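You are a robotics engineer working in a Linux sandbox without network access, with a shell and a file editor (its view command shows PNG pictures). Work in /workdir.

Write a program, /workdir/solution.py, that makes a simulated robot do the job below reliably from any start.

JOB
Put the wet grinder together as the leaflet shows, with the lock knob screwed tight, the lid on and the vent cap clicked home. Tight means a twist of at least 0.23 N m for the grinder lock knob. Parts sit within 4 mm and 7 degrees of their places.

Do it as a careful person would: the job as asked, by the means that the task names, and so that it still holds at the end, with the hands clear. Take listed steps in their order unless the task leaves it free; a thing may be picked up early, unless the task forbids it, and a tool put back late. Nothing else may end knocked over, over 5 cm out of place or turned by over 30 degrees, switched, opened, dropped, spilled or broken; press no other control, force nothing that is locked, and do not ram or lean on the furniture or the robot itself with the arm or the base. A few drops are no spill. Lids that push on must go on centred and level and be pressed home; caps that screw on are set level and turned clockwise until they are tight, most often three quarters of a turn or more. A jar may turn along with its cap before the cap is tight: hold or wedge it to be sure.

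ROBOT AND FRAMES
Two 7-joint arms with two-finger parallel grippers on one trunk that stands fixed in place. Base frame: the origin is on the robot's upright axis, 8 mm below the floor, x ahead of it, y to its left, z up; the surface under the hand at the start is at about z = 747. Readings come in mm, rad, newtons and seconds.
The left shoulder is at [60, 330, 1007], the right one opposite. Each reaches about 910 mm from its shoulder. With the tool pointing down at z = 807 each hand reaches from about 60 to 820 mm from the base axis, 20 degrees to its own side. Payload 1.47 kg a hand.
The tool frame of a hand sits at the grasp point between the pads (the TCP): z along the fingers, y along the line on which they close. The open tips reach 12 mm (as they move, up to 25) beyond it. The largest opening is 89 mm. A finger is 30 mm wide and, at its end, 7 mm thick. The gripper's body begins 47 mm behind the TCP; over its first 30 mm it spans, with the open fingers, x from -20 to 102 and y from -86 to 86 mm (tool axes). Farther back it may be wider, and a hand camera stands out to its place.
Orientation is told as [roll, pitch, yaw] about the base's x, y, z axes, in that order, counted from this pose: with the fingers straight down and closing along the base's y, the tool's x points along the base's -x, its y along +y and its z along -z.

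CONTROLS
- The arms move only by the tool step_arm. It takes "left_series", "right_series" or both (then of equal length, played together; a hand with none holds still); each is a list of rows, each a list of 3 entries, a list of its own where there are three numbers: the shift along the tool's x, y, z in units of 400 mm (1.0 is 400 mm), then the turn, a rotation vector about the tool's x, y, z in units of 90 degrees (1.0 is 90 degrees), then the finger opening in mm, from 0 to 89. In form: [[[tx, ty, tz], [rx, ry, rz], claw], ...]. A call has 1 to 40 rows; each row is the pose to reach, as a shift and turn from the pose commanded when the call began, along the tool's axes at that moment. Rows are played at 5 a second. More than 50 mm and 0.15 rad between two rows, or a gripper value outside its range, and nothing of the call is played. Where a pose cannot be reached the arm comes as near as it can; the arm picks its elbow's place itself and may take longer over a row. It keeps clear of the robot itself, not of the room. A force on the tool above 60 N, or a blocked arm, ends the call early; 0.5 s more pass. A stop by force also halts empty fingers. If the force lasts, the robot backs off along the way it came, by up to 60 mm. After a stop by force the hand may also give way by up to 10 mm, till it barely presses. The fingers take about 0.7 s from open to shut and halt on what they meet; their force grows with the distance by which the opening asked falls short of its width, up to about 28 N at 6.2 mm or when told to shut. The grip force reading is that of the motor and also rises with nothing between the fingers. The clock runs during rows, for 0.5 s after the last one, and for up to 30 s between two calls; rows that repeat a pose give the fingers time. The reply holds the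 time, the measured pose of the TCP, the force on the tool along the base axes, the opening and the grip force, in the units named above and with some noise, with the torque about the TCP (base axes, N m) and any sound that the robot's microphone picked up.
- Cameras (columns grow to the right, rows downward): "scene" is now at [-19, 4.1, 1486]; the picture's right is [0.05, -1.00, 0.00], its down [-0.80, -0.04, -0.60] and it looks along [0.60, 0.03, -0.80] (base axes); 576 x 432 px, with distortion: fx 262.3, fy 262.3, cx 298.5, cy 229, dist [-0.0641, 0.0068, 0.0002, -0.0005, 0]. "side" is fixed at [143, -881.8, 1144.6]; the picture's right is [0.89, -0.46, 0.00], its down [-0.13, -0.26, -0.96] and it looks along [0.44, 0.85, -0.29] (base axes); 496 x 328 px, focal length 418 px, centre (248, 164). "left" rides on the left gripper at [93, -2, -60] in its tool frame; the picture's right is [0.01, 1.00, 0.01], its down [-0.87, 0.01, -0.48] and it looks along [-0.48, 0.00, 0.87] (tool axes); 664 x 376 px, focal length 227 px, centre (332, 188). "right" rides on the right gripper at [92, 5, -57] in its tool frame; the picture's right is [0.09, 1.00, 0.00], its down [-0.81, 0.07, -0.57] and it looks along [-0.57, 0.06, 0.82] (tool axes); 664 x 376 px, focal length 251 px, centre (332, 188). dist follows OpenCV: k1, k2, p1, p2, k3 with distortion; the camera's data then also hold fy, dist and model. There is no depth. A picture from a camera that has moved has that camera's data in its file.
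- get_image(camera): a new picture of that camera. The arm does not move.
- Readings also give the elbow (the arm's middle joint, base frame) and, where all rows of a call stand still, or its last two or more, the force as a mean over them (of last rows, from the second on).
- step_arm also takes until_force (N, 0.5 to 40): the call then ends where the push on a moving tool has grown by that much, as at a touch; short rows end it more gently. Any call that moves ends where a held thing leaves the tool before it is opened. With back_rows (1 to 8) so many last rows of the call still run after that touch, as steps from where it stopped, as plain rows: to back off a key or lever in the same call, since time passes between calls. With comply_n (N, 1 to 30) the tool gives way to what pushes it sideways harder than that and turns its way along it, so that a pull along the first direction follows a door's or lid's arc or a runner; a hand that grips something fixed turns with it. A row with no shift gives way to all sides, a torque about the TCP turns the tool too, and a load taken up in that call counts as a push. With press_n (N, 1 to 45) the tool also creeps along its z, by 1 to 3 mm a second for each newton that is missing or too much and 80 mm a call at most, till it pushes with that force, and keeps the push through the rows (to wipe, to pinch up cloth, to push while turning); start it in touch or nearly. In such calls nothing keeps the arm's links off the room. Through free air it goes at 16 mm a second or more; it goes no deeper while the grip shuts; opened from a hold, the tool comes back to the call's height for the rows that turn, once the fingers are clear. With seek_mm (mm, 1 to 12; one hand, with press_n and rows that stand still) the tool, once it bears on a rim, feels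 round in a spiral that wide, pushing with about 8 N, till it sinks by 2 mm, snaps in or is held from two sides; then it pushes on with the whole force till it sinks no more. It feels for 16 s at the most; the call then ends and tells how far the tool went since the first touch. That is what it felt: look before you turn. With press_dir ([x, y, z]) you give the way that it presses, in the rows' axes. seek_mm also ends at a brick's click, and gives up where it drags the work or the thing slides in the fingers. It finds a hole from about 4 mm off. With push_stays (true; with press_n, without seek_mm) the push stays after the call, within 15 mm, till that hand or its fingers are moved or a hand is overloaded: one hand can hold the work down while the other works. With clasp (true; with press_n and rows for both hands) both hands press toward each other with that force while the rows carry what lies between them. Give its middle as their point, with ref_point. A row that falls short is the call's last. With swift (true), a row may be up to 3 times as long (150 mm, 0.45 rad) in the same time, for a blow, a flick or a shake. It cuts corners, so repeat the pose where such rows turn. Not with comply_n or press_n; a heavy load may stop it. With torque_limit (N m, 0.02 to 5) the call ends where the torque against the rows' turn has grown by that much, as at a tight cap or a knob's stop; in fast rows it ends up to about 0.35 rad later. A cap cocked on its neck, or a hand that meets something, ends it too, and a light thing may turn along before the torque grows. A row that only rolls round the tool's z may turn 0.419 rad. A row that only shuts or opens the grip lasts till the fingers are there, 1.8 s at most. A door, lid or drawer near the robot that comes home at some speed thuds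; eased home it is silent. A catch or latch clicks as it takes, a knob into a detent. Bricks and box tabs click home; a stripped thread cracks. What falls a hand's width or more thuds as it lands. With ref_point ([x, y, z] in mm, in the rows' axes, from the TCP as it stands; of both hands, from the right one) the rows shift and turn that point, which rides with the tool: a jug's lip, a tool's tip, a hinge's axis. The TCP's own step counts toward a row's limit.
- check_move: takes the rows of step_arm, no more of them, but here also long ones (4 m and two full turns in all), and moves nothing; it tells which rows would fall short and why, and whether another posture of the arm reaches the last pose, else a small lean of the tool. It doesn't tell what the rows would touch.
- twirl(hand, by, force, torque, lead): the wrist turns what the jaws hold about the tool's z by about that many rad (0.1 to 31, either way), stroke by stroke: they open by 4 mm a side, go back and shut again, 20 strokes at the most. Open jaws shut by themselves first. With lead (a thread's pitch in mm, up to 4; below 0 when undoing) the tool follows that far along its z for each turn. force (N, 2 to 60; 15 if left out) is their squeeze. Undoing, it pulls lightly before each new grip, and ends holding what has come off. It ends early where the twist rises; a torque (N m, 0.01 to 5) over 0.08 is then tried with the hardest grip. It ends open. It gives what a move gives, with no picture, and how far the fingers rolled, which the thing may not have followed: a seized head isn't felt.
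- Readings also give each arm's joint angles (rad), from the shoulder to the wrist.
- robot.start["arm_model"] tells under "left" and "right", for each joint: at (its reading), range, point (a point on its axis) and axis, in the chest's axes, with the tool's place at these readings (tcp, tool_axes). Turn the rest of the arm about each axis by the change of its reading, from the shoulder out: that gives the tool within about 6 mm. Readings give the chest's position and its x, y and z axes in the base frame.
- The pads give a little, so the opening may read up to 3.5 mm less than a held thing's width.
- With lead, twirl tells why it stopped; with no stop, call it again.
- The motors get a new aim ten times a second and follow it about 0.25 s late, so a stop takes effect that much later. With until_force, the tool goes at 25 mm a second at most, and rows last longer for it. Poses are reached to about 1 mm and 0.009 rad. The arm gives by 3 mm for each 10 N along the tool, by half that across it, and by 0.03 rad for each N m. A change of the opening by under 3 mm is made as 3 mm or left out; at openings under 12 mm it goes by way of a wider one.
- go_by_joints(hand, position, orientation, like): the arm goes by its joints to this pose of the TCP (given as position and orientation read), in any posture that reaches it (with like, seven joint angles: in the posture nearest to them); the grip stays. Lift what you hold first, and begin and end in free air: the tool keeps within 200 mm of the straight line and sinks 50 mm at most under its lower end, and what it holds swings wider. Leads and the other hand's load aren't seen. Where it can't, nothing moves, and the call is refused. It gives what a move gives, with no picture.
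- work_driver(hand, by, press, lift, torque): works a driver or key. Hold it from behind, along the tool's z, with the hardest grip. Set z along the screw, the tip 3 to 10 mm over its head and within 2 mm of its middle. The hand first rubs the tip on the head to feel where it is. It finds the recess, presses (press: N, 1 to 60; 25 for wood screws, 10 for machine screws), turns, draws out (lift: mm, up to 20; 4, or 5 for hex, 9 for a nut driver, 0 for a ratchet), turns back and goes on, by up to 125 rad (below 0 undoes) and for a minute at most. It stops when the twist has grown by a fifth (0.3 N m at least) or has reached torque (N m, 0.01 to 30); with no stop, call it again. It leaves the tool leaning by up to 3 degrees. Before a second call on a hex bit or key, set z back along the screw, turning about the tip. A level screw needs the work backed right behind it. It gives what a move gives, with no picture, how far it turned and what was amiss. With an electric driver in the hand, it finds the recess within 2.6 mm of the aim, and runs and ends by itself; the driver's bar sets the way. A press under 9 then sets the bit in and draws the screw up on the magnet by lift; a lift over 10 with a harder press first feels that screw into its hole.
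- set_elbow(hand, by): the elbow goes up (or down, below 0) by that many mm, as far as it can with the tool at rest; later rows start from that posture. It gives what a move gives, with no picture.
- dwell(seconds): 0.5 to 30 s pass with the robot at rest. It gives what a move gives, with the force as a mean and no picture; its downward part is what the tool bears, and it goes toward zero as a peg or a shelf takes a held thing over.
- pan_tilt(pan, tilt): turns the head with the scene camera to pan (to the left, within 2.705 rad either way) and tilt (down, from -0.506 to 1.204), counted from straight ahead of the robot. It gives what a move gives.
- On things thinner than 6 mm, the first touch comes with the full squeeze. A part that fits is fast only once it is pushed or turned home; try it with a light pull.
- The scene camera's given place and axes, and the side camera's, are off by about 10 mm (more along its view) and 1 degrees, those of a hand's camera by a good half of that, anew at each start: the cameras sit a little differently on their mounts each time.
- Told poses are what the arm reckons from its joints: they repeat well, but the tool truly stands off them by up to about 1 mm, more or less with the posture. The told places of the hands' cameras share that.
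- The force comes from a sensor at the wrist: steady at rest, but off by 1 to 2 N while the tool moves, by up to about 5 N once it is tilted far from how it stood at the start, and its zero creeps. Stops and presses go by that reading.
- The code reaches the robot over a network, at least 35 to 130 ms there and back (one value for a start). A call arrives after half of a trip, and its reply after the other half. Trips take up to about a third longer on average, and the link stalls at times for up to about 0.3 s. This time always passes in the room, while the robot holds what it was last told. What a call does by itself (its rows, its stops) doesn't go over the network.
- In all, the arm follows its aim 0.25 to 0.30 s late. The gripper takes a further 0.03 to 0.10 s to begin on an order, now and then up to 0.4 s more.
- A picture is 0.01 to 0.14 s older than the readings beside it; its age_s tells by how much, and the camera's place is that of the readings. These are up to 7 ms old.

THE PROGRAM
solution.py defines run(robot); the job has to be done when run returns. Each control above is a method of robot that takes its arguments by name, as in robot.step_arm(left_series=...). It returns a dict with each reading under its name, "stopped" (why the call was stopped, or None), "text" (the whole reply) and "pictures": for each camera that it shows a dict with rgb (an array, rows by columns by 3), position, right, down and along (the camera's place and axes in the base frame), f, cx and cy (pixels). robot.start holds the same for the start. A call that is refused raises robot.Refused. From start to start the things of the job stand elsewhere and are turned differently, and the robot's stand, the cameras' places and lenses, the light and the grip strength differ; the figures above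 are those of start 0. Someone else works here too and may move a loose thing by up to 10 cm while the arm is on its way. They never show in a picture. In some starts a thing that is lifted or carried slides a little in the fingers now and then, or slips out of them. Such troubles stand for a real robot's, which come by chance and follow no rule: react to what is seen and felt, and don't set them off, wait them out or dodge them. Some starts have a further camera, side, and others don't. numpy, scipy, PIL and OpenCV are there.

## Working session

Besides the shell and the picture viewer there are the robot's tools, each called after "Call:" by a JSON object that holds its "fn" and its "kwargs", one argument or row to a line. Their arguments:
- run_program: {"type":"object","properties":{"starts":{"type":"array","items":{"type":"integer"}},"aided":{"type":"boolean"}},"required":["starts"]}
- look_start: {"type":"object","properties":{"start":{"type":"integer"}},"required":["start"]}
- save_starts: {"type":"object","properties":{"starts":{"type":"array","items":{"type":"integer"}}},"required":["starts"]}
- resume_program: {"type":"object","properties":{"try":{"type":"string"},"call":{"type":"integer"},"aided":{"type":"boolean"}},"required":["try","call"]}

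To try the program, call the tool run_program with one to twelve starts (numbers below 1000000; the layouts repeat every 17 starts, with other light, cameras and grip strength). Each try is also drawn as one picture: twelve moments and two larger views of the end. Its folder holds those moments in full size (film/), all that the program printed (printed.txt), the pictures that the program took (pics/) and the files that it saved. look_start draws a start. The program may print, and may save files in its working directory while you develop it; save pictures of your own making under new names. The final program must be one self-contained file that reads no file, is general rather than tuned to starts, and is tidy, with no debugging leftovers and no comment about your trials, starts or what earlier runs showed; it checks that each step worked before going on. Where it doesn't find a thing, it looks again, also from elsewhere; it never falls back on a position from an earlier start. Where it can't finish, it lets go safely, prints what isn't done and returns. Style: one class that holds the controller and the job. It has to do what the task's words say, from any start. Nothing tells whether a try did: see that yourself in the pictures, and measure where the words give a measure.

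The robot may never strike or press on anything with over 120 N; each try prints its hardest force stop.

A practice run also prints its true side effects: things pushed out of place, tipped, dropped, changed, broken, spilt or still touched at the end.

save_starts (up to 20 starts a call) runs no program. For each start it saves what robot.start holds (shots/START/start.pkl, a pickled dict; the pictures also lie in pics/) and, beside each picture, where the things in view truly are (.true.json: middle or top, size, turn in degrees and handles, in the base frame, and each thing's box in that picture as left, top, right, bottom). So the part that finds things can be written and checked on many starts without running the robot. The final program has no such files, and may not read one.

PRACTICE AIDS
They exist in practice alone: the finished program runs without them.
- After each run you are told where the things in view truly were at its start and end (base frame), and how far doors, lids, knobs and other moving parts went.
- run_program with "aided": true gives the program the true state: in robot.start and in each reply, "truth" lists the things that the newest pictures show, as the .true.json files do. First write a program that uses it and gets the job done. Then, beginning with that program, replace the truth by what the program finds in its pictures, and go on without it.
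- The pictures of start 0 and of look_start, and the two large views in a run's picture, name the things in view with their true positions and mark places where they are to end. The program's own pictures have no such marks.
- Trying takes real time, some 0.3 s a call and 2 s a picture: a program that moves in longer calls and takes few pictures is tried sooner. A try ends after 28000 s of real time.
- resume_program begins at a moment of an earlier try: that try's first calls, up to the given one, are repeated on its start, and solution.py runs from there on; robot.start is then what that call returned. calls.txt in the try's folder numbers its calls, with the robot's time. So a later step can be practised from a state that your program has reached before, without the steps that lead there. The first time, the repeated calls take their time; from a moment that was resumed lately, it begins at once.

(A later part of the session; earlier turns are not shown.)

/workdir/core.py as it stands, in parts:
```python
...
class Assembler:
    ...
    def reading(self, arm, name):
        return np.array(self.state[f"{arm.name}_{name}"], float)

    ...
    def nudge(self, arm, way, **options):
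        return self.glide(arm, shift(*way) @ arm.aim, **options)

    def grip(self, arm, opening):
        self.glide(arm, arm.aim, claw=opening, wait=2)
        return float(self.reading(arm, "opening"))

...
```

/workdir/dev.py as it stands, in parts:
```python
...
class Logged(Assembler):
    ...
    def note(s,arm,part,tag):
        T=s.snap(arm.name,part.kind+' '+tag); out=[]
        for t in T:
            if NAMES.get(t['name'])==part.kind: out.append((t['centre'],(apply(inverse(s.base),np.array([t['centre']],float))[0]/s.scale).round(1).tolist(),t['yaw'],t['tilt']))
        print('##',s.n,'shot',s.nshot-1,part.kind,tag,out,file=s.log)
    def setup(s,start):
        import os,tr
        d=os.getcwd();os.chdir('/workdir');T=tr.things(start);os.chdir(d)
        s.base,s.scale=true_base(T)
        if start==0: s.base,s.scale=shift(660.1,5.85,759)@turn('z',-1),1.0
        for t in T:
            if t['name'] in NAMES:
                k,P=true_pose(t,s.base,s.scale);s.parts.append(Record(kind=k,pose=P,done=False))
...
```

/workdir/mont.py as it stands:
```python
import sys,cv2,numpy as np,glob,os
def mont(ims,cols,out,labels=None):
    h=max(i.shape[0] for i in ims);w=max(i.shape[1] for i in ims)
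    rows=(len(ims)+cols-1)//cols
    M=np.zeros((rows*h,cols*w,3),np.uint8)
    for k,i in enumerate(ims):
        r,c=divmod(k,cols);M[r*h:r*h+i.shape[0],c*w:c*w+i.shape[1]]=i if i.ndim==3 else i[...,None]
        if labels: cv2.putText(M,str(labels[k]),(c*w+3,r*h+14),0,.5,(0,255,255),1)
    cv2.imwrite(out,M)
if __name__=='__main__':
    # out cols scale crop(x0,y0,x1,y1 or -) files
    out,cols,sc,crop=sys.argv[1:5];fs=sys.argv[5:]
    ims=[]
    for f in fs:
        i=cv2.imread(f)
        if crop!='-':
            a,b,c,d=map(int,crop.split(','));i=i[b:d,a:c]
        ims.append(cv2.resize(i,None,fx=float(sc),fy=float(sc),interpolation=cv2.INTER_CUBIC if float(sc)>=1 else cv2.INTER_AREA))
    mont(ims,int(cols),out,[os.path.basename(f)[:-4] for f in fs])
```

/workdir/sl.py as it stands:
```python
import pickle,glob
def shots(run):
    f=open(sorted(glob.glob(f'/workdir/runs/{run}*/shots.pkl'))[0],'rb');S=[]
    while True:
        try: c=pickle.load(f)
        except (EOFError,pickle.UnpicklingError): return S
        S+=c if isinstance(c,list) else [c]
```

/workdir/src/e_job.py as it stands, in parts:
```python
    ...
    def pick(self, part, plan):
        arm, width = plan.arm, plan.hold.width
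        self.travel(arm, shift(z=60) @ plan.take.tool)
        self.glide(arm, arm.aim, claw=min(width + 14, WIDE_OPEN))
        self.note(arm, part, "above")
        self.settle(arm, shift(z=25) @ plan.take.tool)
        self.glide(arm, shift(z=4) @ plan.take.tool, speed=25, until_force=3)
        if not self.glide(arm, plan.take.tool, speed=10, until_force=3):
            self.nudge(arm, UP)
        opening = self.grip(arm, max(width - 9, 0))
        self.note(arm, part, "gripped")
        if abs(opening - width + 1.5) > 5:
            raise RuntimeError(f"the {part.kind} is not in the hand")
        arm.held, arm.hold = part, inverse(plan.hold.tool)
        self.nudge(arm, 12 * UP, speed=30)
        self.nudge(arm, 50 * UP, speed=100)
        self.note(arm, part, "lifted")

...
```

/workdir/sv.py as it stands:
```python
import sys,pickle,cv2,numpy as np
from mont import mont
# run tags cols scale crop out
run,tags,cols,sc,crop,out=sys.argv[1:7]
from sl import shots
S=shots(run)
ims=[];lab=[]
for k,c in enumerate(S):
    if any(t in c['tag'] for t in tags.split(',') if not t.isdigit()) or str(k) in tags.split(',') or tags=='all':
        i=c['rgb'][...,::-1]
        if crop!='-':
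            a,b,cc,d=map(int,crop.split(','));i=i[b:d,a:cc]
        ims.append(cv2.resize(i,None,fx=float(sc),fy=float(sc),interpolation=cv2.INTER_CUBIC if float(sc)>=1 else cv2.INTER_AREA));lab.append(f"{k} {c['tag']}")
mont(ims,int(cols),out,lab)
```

View /workdir/v/a.png

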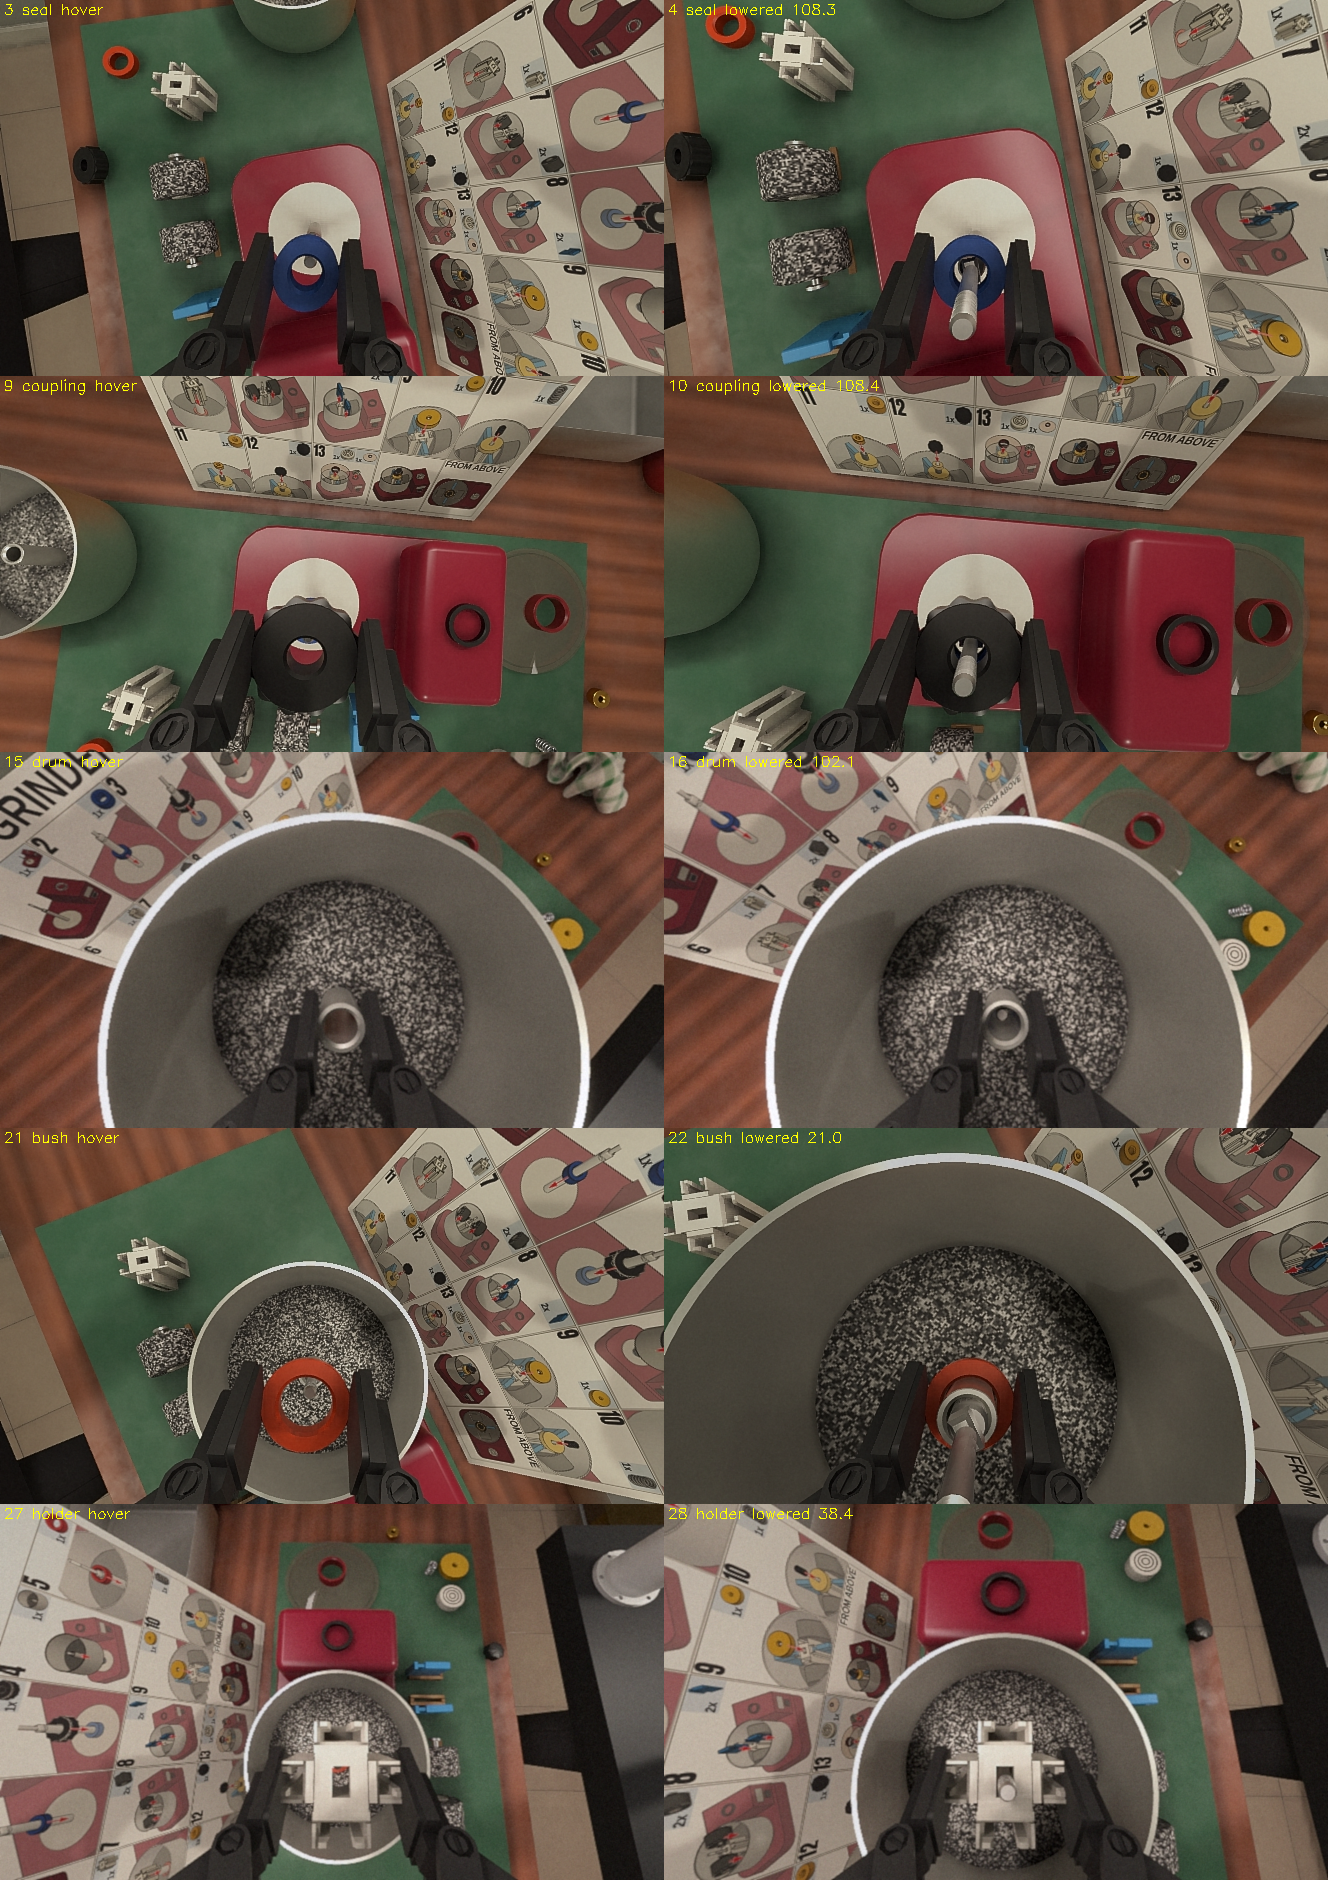

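```bash
cd /workdir; cut -c1-150 runs/009_start0/log.txt | sed 's/stopped in row/SIR/; s/until_force/uf/' | awk 'NR>=58 && NR<=66 || NR>=76 && NR<=104'; grep -o "{'[a-z ]*': '[^}]*}" runs/009_start0/log.txt | sort | uniq -c; python3 sv.py 009 4,5,22,23,28,29 3 3 250,180,420,376 v/a.png
```

```text
56 73.6 step_ r [ 653.9    5.8 1002.6] az -1 lean 38 roll 0 F [0.2, -0.1, -0.1] [0.01, 0.06, 0.0] o 46.9 22.8 {'uf': 3.0}  
57 76.4 step_ r [653.7   5.6 959.2] az -1 lean 38 roll 0 F [0.4, 0.2, 0.8] [0.0, 0.04, -0.01] o 46.9 22.3 {'uf': 3.0} SIR 10 (righ
58 77.7 step_ r [653.7   5.6 959.2] az -1 lean 38 roll 0 F [0.5, 0.3, 0.8] [-0.02, 0.01, -0.02] o 46.9 22.8 {'uf': 3.0} SIR 4 (rig
59 79.1 step_ r [653.7   5.6 959.1] az -1 lean 38 roll 0 F [0.5, 0.2, 0.9] [-0.02, 0.03, -0.02] o 46.9 22.4 {'uf': 3.0} SIR 4 (rig
60 80.4 step_ r [653.7   5.6 959.1] az -1 lean 38 roll 0 F [0.6, 0.0, 0.8] [0.01, 0.02, 0.0] o 46.9 23.0 {'uf': 3.0} SIR 4 (right 
## 61 shot 10 coupling lowered 108.4 [([659.0, 6.0, 938.0], [-1.1, 0.1, 179.0], 120.0, 0)]
62 81.9 step_ r [653.7   5.6 959.2] az -1 lean 38 roll 0 F [0.1, -0.1, 0.2] [0.0, 0.04, -0.01] o 53.9 0.0   
63 83.3 step_ r [653.4   6.4 979.2] az -1 lean 38 roll 0 F [0.2, 0.2, -0.2] [-0.03, 0.02, -0.04] o 53.9 0.0 {'uf': 6}  
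64 84.5 step_ r [ 653.2    6.1 1022.4] az -1 lean 38 roll 0 F [0.1, 0.0, 0.0] [-0.01, 0.01, -0.02] o 53.9 0.0   
73 97.1 step_ l [691.3 334.6 826.2] az 44 lean 35 roll -0 F [0.5, -0.1, -0.3] [0.01, 0.07, -0.02] o 22.9 26.5   
## 74 shot 13 drum gripped [([698.0, 341.0, 805.0], [32.0, 335.8, 46.0], 119.0, 0)]
75 99.0 step_ l [691.  335.8 837.5] az 44 lean 35 roll -0 F [0.2, 0.1, -12.8] [-0.12, 0.12, 0.0] o 22.9 27.1   
76 101.0 step_ l [691.9 334.6 888.6] az 44 lean 35 roll -0 F [0.0, 0.4, -12.9] [-0.14, 0.09, -0.01] o 22.4 26.3   
## 77 shot 14 drum lifted [([699.0, 341.0, 867.0], [33.0, 335.8, 108.0], 119.0, 0)]
78 103.8 go_by l [ 450.3   39.9 1128.7] az -15 lean 30 roll -0 F [0.3, 0.2, -12.8] [0.0, 0.13, -0.02] o 22.9 26.5   
79 106.5 go_by l [ 653.4   12.6 1059.5] az -46 lean 34 roll 0 F [-0.1, 0.2, -13.1] [0.08, 0.1, -0.01] o 22.4 26.6   
80 107.5 step_ l [ 653.5   12.5 1059.9] az -46 lean 34 roll 0 F [0.1, -0.2, -13.0] [0.12, 0.1, 0.01] o 22.4 26.2   
## 81 shot 15 drum hover [([660.0, 5.0, 1035.0], [-0.1, -0.9, 276.0], 29.0, 2)]
82 108.8 step_ l [ 653.5   12.5 1046.8] az -46 lean 34 roll 0 F [0.1, -0.4, -12.6] [0.17, 0.14, 0.01] o 22.4 26.7 {'uf': 3.0}  
83 110.4 step_ l [ 653.4   12.8 1040.4] az -46 lean 34 roll 0 F [0.1, 0.0, -13.0] [0.1, 0.1, 0.0] o 22.4 27.0 {'uf': 3.0}  
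84 112.5 step_ l [ 653.4   12.7 1016.5] az -46 lean 35 roll 0 F [0.5, -0.1, -9.2] [-0.01, 0.05, -0.02] o 22.4 26.0 {'uf': 3.0} SIR
85 113.8 step_ l [ 653.4   12.3 1015.4] az -46 lean 35 roll 0 F [0.4, 0.1, -9.4] [0.03, 0.14, -0.04] o 22.4 26.8 {'uf': 3.0} SIR 4
86 115.2 step_ l [ 653.5   12.4 1015.1] az -46 lean 35 roll 0 F [0.3, -0.2, -9.5] [0.09, 0.09, 0.01] o 22.4 26.9 {'uf': 3.0} SIR 4
87 116.5 step_ l [ 653.4   12.  1015. ] az -46 lean 35 roll -0 F [-0.1, 0.2, -8.4] [0.04, 0.1, -0.01] o 22.9 26.5 {'uf': 3.0} SIR 
88 118.0 step_ l [ 653.2   12.9 1012.2] az -46 lean 35 roll -0 F [0.7, 0.0, -11.2] [0.07, 0.15, -0.03] o 22.4 27.1 {'uf': 3.0} SIR
89 119.2 step_ l [ 653.5   12.7 1012.1] az -46 lean 35 roll 0 F [-0.2, 0.4, -8.3] [0.09, 0.17, -0.04] o 22.4 26.4 {'uf': 3.0} SIR 
90 120.6 step_ l [ 653.2   12.8 1010.5] az -46 lean 35 roll 0 F [0.2, 0.0, -10.8] [0.1, 0.1, 0.01] o 22.4 26.8 {'uf': 3.0} SIR 4 (
91 121.9 step_ l [ 653.3   12.7 1010.4] az -46 lean 35 roll 0 F [0.8, -1.0, -8.9] [0.09, 0.06, 0.02] o 22.4 26.9 {'uf': 3.0} SIR 4
92 123.2 step_ l [ 653.5   12.7 1010.3] az -46 lean 35 roll 0 F [0.0, -0.2, -8.2] [0.11, 0.2, -0.04] o 22.4 26.9 {'uf': 3.0} SIR 3
93 124.6 step_ l [ 653.1   13.1 1008.2] az -46 lean 35 roll 0 F [0.1, -0.3, -10.3] [0.13, 0.12, 0.02] o 22.4 26.2 {'uf': 3.0} SIR 
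94 126.0 step_ l [ 652.9   12.8 1007.9] az -46 lean 35 roll 0 F [0.6, -0.4, -9.5] [0.03, 0.03, -0.01] o 22.4 26.2 {'uf': 3.0} SIR 
95 127.4 step_ l [ 652.9   12.9 1007.7] az -46 lean 35 roll 0 F [0.5, -0.2, -9.5] [0.08, 0.12, -0.02] o 22.4 26.3 {'uf': 3.0} SIR 
96 128.7 step_ l [ 653.    12.7 1007.5] az -46 lean 35 roll 0 F [-0.5, -0.1, -8.5] [0.12, 0.15, 0.0] o 22.4 26.3 {'uf': 3.0} SIR 4
## 97 shot 16 drum lowered 102.1 [([660.0, 5.0, 982.0], [-0.1, -0.9, 223.0], 29.0, 0)]
98 131.4 step_ l [ 652.9   13.1 1004.2] az -46 lean 35 roll 0 F [0.5, 0.0, -0.1] [0.0, 0.05, -0.02] o 28.4 0.1   
99 133.0 step_ l [ 653.8   13.  1024.6] az -46 lean 35 roll 0 F [0.2, 0.1, -0.2] [-0.02, 0.01, -0.02] o 28.4 0.0 {'uf': 6}  
100 134.2 step_ l [ 654.4   12.6 1057.3] az -46 lean 35 roll 0 F [0.1, -0.3, -0.3] [0.03, -0.01, 0.02] o 28.4 0.0   
## 101 shot 17 drum released [([660.0, 7.0, 884.0], [-0.1, 1.1, 125.0], 28.0, 0)]
```

View /workdir/v/a.png

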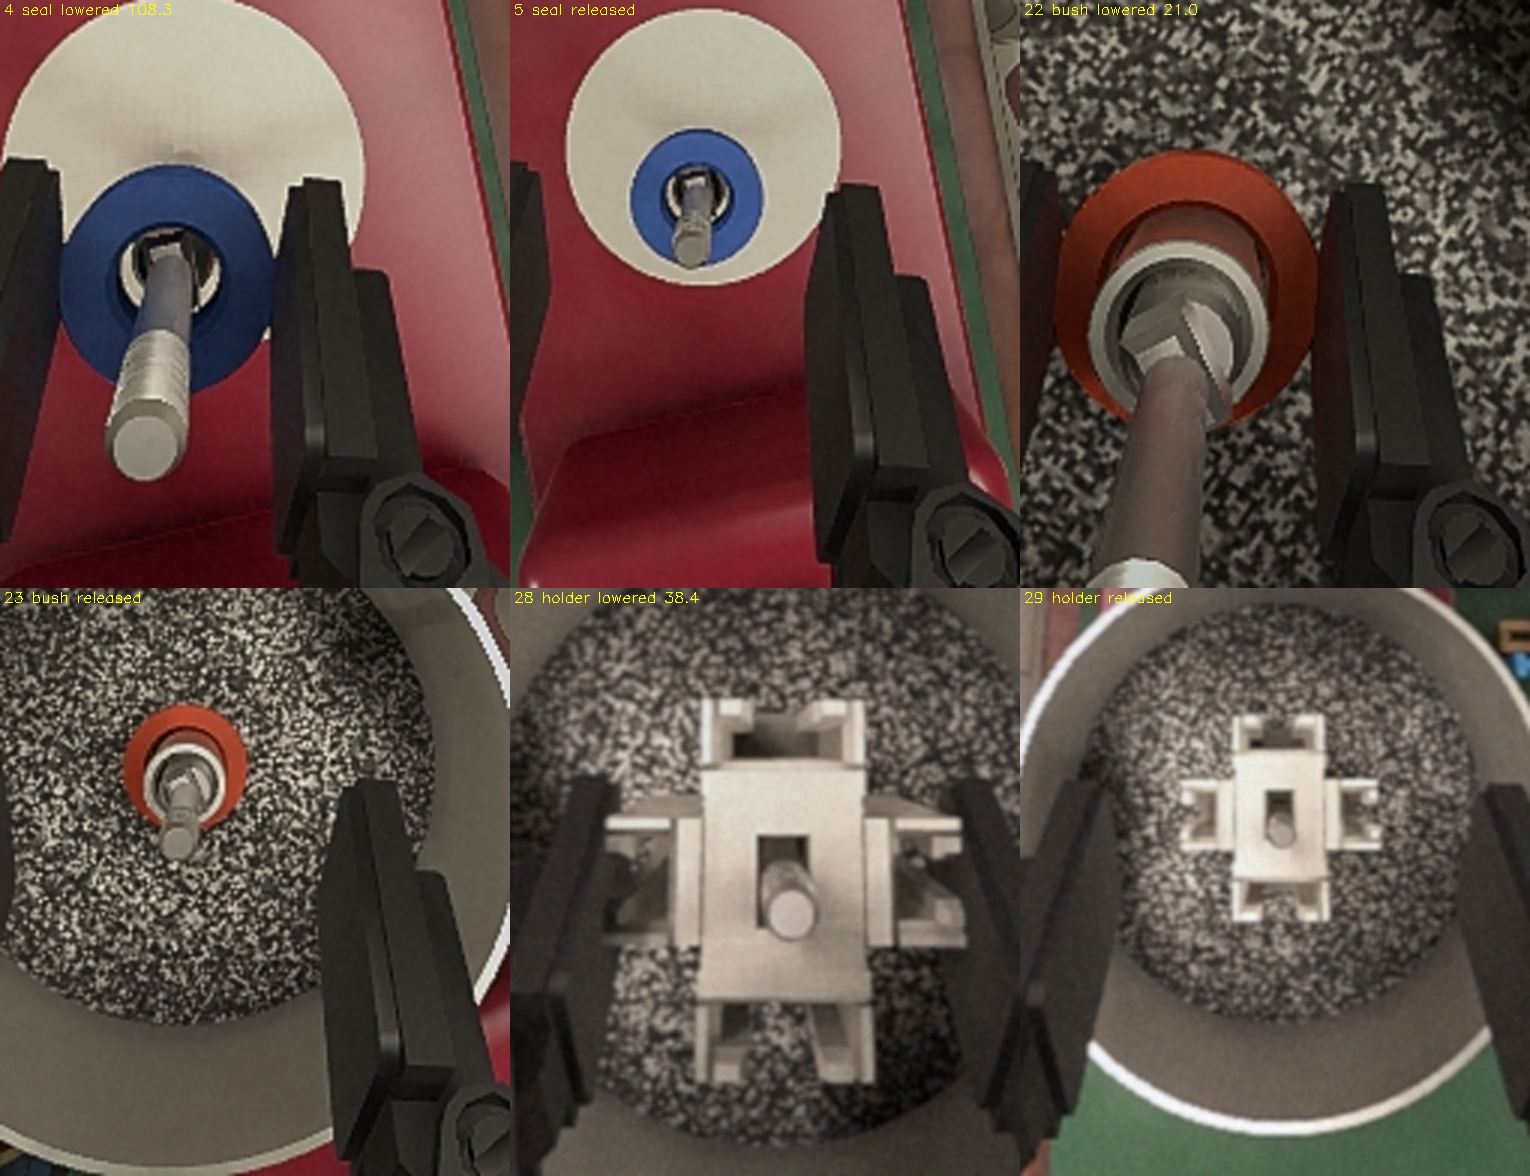

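```bash
cd /workdir; sed -n '24,29p' runs/009_start0/calls.txt | cut -c1-300; cat > solution.py <<'E'
import sys; sys.path.insert(0,'/workdir')
from dev import *
def run(robot):
    A=Logged(robot);A.setup(0);arm=A.arms['right'];arm.claw=24.8
    print(robot.start.keys())
    A.nudge(arm,-12*UP,speed=7,until_force=3);print(A.state['text'])
    for k in range(8): A.nudge(arm,-2*UP,speed=5)
    for k in range(5): A.nudge(arm,-8*UP,speed=10)
    A.nudge(arm,5*UP,speed=10)
    A.nudge(arm,-5*UP,speed=10)
    p=[p for p in A.parts if p.kind=='seal'][0]
    A.note(arm,p,'x');A.grip(arm,42);A.note(arm,p,'x');print(A.state['text'])
E
```

```text
24 34.5 s step_arm
25 36.3 s step_arm
26 38.9 s step_arm
27 40.5 s step_arm
28 41.5 s step_arm
29 42.2 s step_arm
```

Call:
{"fn": "resume_program", "kwargs": {
  "try": "009_start0",
  "call": 26,
  "aided": true
}}

```text
start 0: the program ran to its end; ended at 62 s after 19 calls; force stops 0; side effects: the hand isn't clear of wg seal; picture: runs/010_start0/film.png
truly, at the start (base frame, mm): blue shaft seal middle [533.0, 343.0, 764.0], turned 130.0 degrees; black drive coupling middle [377.0, 147.0, 764.0], turned -71.0 degrees; steel grinder drum middle [698.0, 341.0, 805.0], turned 119.0 degrees; red thrust bush middle [440.0, 281.0, 764.0], turned 101.0 degrees; white stone holder middle [529.0, 211.0, 786.0], turned 165.0 degrees; roller stone middle [503.0, 106.0, 790.0], turned -1.0 degrees; blue batter wiper middle [508.0, -55.0, 790.0], turned -178.0 degrees; roller stone middle [501.0, 16.0, 790.0], turned 179.0 degrees; blue batter wiper middle [505.0, -122.0, 791.0], turned 179.0 degrees; yellow keeper disc middle [422.0, -343.0, 764.0], turned -62.0 degrees; pressure spring middle [470.0, -336.0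, 769.0], turned -67.0 degrees; brass spring collar middle [535.0, -434.0, 753.0], turned -107.0 degrees; clear grinder lid middle [663.0, -310.0, 780.0], turned 108.0 degrees; grinder lock knob middle [368.0, -166.0, 761.0], turned -19.0 degrees; white vent cap middle [437.0, -273.0, 766.0], turned 66.0 degrees; wet grinder base middle [659.0, -41.0, 868.0], turned -91.0 degrees
truly, at the end (base frame, mm): blue shaft seal middle [660.0, 6.0, 899.0], turned 159.0 degrees; black drive coupling middle [377.0, 147.0, 764.0], turned -71.0 degrees; steel grinder drum middle [699.0, 341.0, 805.0], turned 119.0 degrees; red thrust bush middle [440.0, 281.0, 764.0], turned 101.0 degrees; white stone holder middle [530.0, 211.0, 786.0], turned 165.0 degrees; roller stone middle [503.0, 106.0, 790.0], turned -1.0 degrees; blue batter wiper middle [508.0, -55.0, 790.0], turned -178.0 degrees; roller stone middle [501.0, 16.0, 790.0], turned 179.0 degrees; blue batter wiper middle [505.0, -122.0, 791.0], turned 179.0 degrees; yellow keeper disc middle [422.0, -343.0, 764.0], turned -62.0 degrees; pressure spring middle [470.0, -336.0, 769.0], turned -67.0 degrees; brass spring collar middle [535.0, -434.0, 753.0], turned -107.0 degrees; clear grinder lid middle [663.0, -310.0, 780.0], turned 108.0 degrees; grinder lock knob middle [368.0, -166.0, 761.0], turned -19.0 degrees; white vent cap middle [437.0, -273.0, 766.0], turned 66.0 degrees; wet grinder base middle [659.0, -41.0, 868.0], turned -91.0 degrees
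dict_keys(['stopped', 'text', 'time_s', 'left_position', 'left_orientation', 'left_ft_force', 'left_torque', 'left_opening', 'left_gripper_force', 'left_joint angles', 'left_elbow', 'right_position', 'right_orientation', 'right_ft_force', 'right_torque', 'right_opening', 'right_gripper_force', 'right_joint angles', 'right_elbow', "right joints allow a turn about the tool's z of", 'chest position', 'chest axes', 'head pan, tilt', 'truth', 'pictures', 'arm_model'])
time_s: 41.1
left_position: [369.9, 439.9, 1080.1]
left_orientation: [-0.004, 0.437, -2.883]
left_ft_force: [0.2, -0.1, 0.0]
left_torque: [0.03, 0.02, 0.01]
left_opening: 88.9
left_gripper_force: 0.3
left_joint angles: [-0.314, -0.885, -0.037, 2.567, 0.005, 1.023, -0.087]
left_elbow: [-124.9, 272.1, 1232.9]
right_position: [658.5, -0.3, 949.2]
right_orientation: [0.002, 0.66, -1.848]
right_ft_force: [0.5, -0.6, 0.5]
right_torque: [0.0, 0.02, 0.01]
right_opening: 33.7
right_gripper_force: 27.9
right_joint angles: [0.222, 0.497, 0.204, 1.616, 0.651, 0.712, -1.342]
right_elbow: [238.1, -278.9, 1239.8]
right joints allow a turn about the tool's z of: [4.538, -2.618]
chest position: [0.1, 0.0, 1007.0]
chest axes: [[1.0, 0.0, 0.0], [0.0, 1.0, 0.0], [0.0, 0.0, 1.0]]
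head pan, tilt: [0.049, 0.927]
stopped in row 8 (right hand): the force on the tool changed by as much as was asked; the commanded pose now lies on the row's line, as far along as the tool got
taken
```

```bash
cd /workdir; cut -c1-170 runs/010*/log.txt | sed 's/stopped in row/SIR/; s/until_force/uf/'
```

```text
1 41.1 step_ r [658.5  -0.3 949.2] az 74 lean 38 roll 0 F [0.5, -0.6, 0.5] [0.0, 0.02, 0.01] o 33.7 27.9 {'uf': 3} SIR 8 (right hand): the force on th
2 42.2 step_ r [658.7  -0.1 949.3] az 74 lean 38 roll 0 F [-1.3, -2.7, 3.1] [-0.07, 0.05, -0.01] o 33.7 27.8   
3 43.4 step_ r [658.7  -0.1 949.3] az 74 lean 38 roll 0 F [-2.2, -3.1, 5.3] [-0.09, 0.1, 0.01] o 33.7 28.0   
4 44.4 step_ r [658.7   0.  949.1] az 74 lean 38 roll 0 F [-2.7, -3.4, 7.4] [-0.09, 0.11, 0.01] o 33.7 28.1   
5 45.6 step_ r [658.8   0.3 948.5] az 74 lean 38 roll 0 F [-2.6, -3.2, 8.0] [-0.09, 0.07, -0.01] o 33.7 28.6   
6 46.6 step_ r [658.7   0.8 947.2] az 74 lean 38 roll 1 F [-0.9, -1.9, 8.9] [-0.03, 0.04, 0.0] o 33.7 27.8   
7 47.8 step_ r [658.7   0.8 947.1] az 74 lean 38 roll 1 F [-2.0, -2.5, 11.3] [-0.04, 0.09, 0.01] o 33.7 27.8   
8 49.0 step_ r [659.    0.5 945.1] az 74 lean 38 roll 0 F [-4.2, -3.3, 11.8] [-0.05, 0.13, 0.0] o 33.7 28.0   
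9 50.0 step_ r [658.8   0.7 944.1] az 74 lean 38 roll 1 F [-2.8, -2.9, 12.6] [-0.03, 0.12, 0.02] o 33.7 28.1   
10 51.6 step_ r [659.    0.2 943.2] az 74 lean 39 roll 1 F [-7.6, -5.2, 20.7] [0.05, 0.16, 0.03] o 33.7 27.9   
11 53.1 step_ r [659.1   1.7 937.9] az 74 lean 39 roll 1 F [-8.2, -4.4, 23.2] [0.09, 0.14, 0.04] o 33.7 28.0   
12 54.5 step_ r [659.7   2.6 931.6] az 74 lean 39 roll 1 F [-6.7, -2.7, 24.7] [0.1, 0.12, 0.05] o 33.7 27.8   
13 56.1 step_ r [660.    3.4 924.5] az 74 lean 39 roll 1 F [-6.0, -1.8, 25.0] [0.09, 0.12, 0.03] o 33.2 28.2   
14 57.5 step_ r [659.9   3.5 900.5] az 74 lean 38 roll 1 F [2.7, 2.7, 6.8] [0.02, -0.01, -0.02] o 33.2 28.0   
15 58.7 step_ r [659.9   3.5 900.5] az 74 lean 38 roll 0 F [6.8, 5.3, 0.5] [0.01, -0.04, -0.04] o 33.2 27.5   
16 59.9 step_ r [659.9   3.5 900.4] az 74 lean 39 roll 0 F [3.7, 3.0, 6.4] [0.04, 0.0, 0.01] o 33.2 27.4   
## 17 shot 0 seal x [([660.0, 6.0, 899.0], [-0.1, 0.1, 140.0], 159.0, 5)]
18 62.0 step_ r [659.9   3.5 900.4] az 74 lean 39 roll 0 F [0.1, 0.0, -0.1] [0.01, 0.02, -0.01] o 42.0 0.0   
## 19 shot 1 seal x [([660.0, 6.0, 899.0], [-0.1, 0.1, 140.0], 159.0, 5)]
```

```bash
cd /workdir; cat > solution.py <<'E'
import sys; sys.path.insert(0,'/workdir')
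from dev import *
def run(robot):
    A=Logged(robot);A.setup(0);arm=A.arms['right'];arm.claw=24.8
    p=[p for p in A.parts if p.kind=='seal'][0]
    A.nudge(arm,[0,-1,0],speed=7)
    A.nudge(arm,-5*UP,speed=7)
    for k in range(26):
        F=A.reading(arm,'ft_force')
        A.nudge(arm,[F[0]/7,F[1]/7,-(1.5 if k<16 else 4)*(F[2]<12)],speed=8)
        if k%4==3: A.note(arm,p,'x')
    for k in range(5):
        F=A.reading(arm,'ft_force')
        A.nudge(arm,[F[0]/7,F[1]/7,2],speed=8)
    A.note(arm,p,'x');A.grip(arm,42);A.note(arm,p,'x')
E
```

```text
(no output)
```

Call:
{"fn": "resume_program", "kwargs": {
  "try": "009_start0",
  "call": 26,
  "aided": true
}}

```text
start 0: the program ran to its end; ended at 73 s after 42 calls; force stops 0; side effects: the hand isn't clear of wg seal; picture: runs/011_start0/film.png
truly, at the start (base frame, mm): blue shaft seal middle [533.0, 343.0, 764.0], turned 130.0 degrees; black drive coupling middle [377.0, 147.0, 764.0], turned -71.0 degrees; steel grinder drum middle [698.0, 341.0, 805.0], turned 119.0 degrees; red thrust bush middle [440.0, 281.0, 764.0], turned 101.0 degrees; white stone holder middle [529.0, 211.0, 786.0], turned 165.0 degrees; roller stone middle [503.0, 106.0, 790.0], turned -1.0 degrees; blue batter wiper middle [508.0, -55.0, 790.0], turned -178.0 degrees; roller stone middle [501.0, 16.0, 790.0], turned 179.0 degrees; blue batter wiper middle [505.0, -122.0, 791.0], turned 179.0 degrees; yellow keeper disc middle [422.0, -343.0, 764.0], turned -62.0 degrees; pressure spring middle [470.0, -336.0, 769.0], turned -67.0 degrees; brass spring collar middle [535.0, -434.0, 753.0], turned -107.0 degrees; clear grinder lid middle [663.0, -310.0, 780.0], turned 108.0 degrees; grinder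 lock knob middle [368.0, -166.0, 761.0], turned -19.0 degrees; white vent cap middle [437.0, -273.0, 766.0], turned 66.0 degrees; wet grinder base middle [659.0, -41.0, 868.0], turned -91.0 degrees
truly, at the end (base frame, mm): blue shaft seal middle [660.0, 6.0, 869.0], turned 164.0 degrees; black drive coupling middle [377.0, 147.0, 764.0], turned -71.0 degrees; steel grinder drum middle [698.0, 341.0, 805.0], turned 119.0 degrees; red thrust bush middle [440.0, 281.0, 764.0], turned 101.0 degrees; white stone holder middle [529.0, 211.0, 786.0], turned 165.0 degrees; roller stone middle [503.0, 106.0, 790.0], turned -1.0 degrees; blue batter wiper middle [508.0, -55.0, 790.0], turned -178.0 degrees; roller stone middle [501.0, 16.0, 790.0], turned 179.0 degrees; blue batter wiper middle [505.0, -122.0, 791.0], turned 179.0 degrees; yellow keeper disc middle [422.0, -343.0, 764.0], turned -62.0 degrees; pressure spring middle [470.0, -336.0, 769.0], turned -67.0 degrees; brass spring collar middle [535.0, -434.0, 753.0], turned -107.0 degrees; clear grinder lid middle [663.0, -310.0, 780.0], turned 108.0 degrees; grinder lock knob middle [368.0, -166.0, 761.0], turned -19.0 degrees; white vent cap middle [437.0, -273.0, 766.0], turned 66.0 degrees; wet grinder base middle [659.0, -41.0, 868.0], turned -91.0 degrees
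```

```bash
cd /workdir; cut -c1-130 runs/011*/log.txt | sed 's/stopped in row/SIR/; s/until_force/uf/'
```

```text
1 39.7 step_ r [658.7  -0.8 955.4] az 74 lean 38 roll -0 F [0.2, 0.0, -0.3] [0.01, 0.03, 0.0] o 33.7 28.0   
2 41.1 step_ r [657.8  -0.9 950.2] az 74 lean 38 roll -0 F [0.2, -0.3, -0.1] [0.03, 0.03, 0.01] o 33.7 27.6   
3 41.9 step_ r [658.2  -1.  949.1] az 74 lean 38 roll -0 F [0.1, 0.0, 0.6] [0.01, -0.02, -0.03] o 33.7 27.9   
4 42.6 step_ r [658.2  -1.  949.1] az 74 lean 38 roll 0 F [-0.6, -0.5, 2.8] [0.02, 0.02, 0.0] o 33.7 27.5   
5 43.4 step_ r [658.2  -1.  949.1] az 74 lean 38 roll 0 F [-0.9, -0.9, 4.1] [0.04, 0.04, 0.01] o 33.7 28.0   
6 44.2 step_ r [658.5  -1.  948.9] az 74 lean 38 roll 0 F [-1.6, -1.3, 6.1] [0.04, 0.03, -0.01] o 33.7 28.1   
## 7 shot 0 seal x [([660.0, 7.0, 924.0], [-0.1, 1.1, 165.0], 164.0, 0)]
8 45.1 step_ r [658.5  -1.1 948.7] az 74 lean 38 roll 0 F [-0.2, -0.4, 6.7] [0.04, -0.03, -0.03] o 33.7 28.2   
9 45.9 step_ r [658.4  -1.1 947.9] az 74 lean 38 roll 0 F [-0.1, -0.6, 7.2] [0.04, -0.01, -0.02] o 33.7 28.3   
10 46.7 step_ r [658.7  -1.2 945.9] az 74 lean 38 roll 0 F [-0.1, -0.8, 6.8] [0.09, -0.01, -0.01] o 33.7 27.7   
11 47.5 step_ r [658.5  -1.3 944.7] az 74 lean 38 roll 0 F [-0.3, -0.7, 6.9] [0.07, 0.0, -0.01] o 33.7 28.3   
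## 12 shot 1 seal x [([660.0, 6.0, 920.0], [-0.1, 0.1, 161.0], 164.0, 0)]
13 48.4 step_ r [658.6  -1.3 943.4] az 74 lean 38 roll 0 F [-0.7, -0.9, 7.3] [0.04, -0.02, -0.03] o 33.7 27.4   
14 49.1 step_ r [658.6  -1.1 941.3] az 74 lean 38 roll 0 F [-0.5, -0.9, 7.2] [0.07, 0.01, 0.0] o 33.7 27.9   
15 50.0 step_ r [658.8  -1.3 940.5] az 74 lean 38 roll 0 F [-0.5, -0.7, 7.2] [0.05, 0.02, 0.0] o 33.7 28.6   
16 50.7 step_ r [658.7  -1.3 939. ] az 74 lean 38 roll 0 F [-0.3, 0.1, 7.2] [0.08, 0.01, 0.0] o 33.7 28.3   
## 17 shot 2 seal x [([660.0, 6.0, 915.0], [-0.1, 0.1, 156.0], 164.0, 0)]
18 51.6 step_ r [658.7  -1.3 937.3] az 74 lean 38 roll 0 F [-0.6, -0.8, 7.1] [0.07, 0.04, 0.01] o 33.7 27.8   
19 52.4 step_ r [658.7  -1.3 936.1] az 74 lean 38 roll 0 F [-0.5, 0.1, 7.3] [0.07, 0.02, 0.0] o 33.7 28.2   
20 53.2 step_ r [658.7  -1.5 934.5] az 74 lean 38 roll 0 F [-1.1, -0.6, 7.3] [0.02, 0.01, -0.02] o 33.7 27.9   
21 54.0 step_ r [658.6  -1.4 933.2] az 74 lean 38 roll 0 F [-0.4, 0.2, 7.0] [0.07, 0.05, 0.02] o 33.7 28.0   
## 22 shot 3 seal x [([660.0, 6.0, 909.0], [-0.1, 0.1, 150.0], 164.0, 0)]
23 55.3 step_ r [658.4  -1.1 929. ] az 74 lean 38 roll 0 F [0.6, -0.2, 6.8] [0.07, -0.03, -0.02] o 33.7 27.7   
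24 56.4 step_ r [658.6  -1.4 924.9] az 74 lean 38 roll 0 F [-0.8, -0.5, 7.2] [0.04, 0.03, 0.0] o 33.7 28.1   
25 57.6 step_ r [658.7  -1.4 920.5] az 74 lean 38 roll 0 F [-0.2, -0.1, 6.4] [0.09, -0.01, -0.01] o 33.7 28.0   
26 58.8 step_ r [658.5  -1.3 916.2] az 74 lean 38 roll 0 F [0.2, 0.1, 6.7] [0.05, 0.0, -0.01] o 33.7 27.8   
## 27 shot 4 seal x [([660.0, 6.0, 892.0], [-0.1, 0.1, 133.0], 164.0, 0)]
28 60.1 step_ r [658.5  -1.5 912.5] az 74 lean 38 roll 0 F [-0.5, -0.2, 7.2] [0.04, -0.01, -0.03] o 33.7 27.7   
29 61.3 step_ r [658.5  -1.3 909.5] az 74 lean 38 roll 0 F [0.7, -0.1, 7.4] [0.03, 0.0, 0.0] o 33.7 28.2   
30 62.5 step_ r [658.7  -1.5 904.5] az 74 lean 38 roll 0 F [-0.7, -0.7, 7.1] [0.04, 0.04, 0.01] o 33.7 28.0   
31 63.7 step_ r [658.6  -1.4 901.4] az 74 lean 38 roll 0 F [-0.2, -0.5, 7.6] [0.01, 0.0, -0.02] o 33.7 28.3   
## 32 shot 5 seal x [([660.0, 6.0, 876.0], [-0.1, 0.1, 117.0], 164.0, 0)]
33 64.9 step_ r [658.7  -1.3 896.7] az 74 lean 38 roll 0 F [-0.5, -0.5, 7.3] [0.0, -0.02, -0.04] o 33.7 28.1   
34 66.1 step_ r [658.6  -1.7 892.8] az 74 lean 38 roll 0 F [-0.1, 0.1, 7.3] [0.06, 0.0, -0.01] o 33.7 28.0   
35 67.1 step_ r [658.5  -1.7 892.7] az 74 lean 38 roll 0 F [2.6, 1.7, 4.7] [0.06, -0.06, -0.02] o 33.7 27.6   
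36 68.1 step_ r [658.6  -1.6 892.7] az 74 lean 38 roll 0 F [1.2, 0.2, 3.3] [0.02, -0.04, -0.02] o 33.7 28.4   
37 69.1 step_ r [658.6  -1.6 892.7] az 74 lean 38 roll 0 F [2.5, 0.8, 1.4] [0.03, -0.1, -0.04] o 33.7 28.1   
38 70.1 step_ r [658.6  -1.6 892.8] az 74 lean 38 roll 0 F [4.6, 2.1, -2.3] [0.02, -0.13, -0.04] o 33.7 27.9   
39 71.1 step_ r [658.7  -1.6 892.8] az 74 lean 38 roll -0 F [3.7, 1.9, -4.0] [0.03, -0.07, -0.04] o 33.7 27.5   
## 40 shot 6 seal x [([660.0, 6.0, 869.0], [-0.1, 0.1, 110.0], 164.0, 0)]
41 73.0 step_ r [658.7  -1.6 892.8] az 74 lean 38 roll -0 F [0.0, 0.1, 0.1] [-0.02, 0.01, -0.02] o 41.6 0.1   
## 42 shot 7 seal x [([660.0, 6.0, 869.0], [-0.1, 0.1, 110.0], 164.0, 0)]
```

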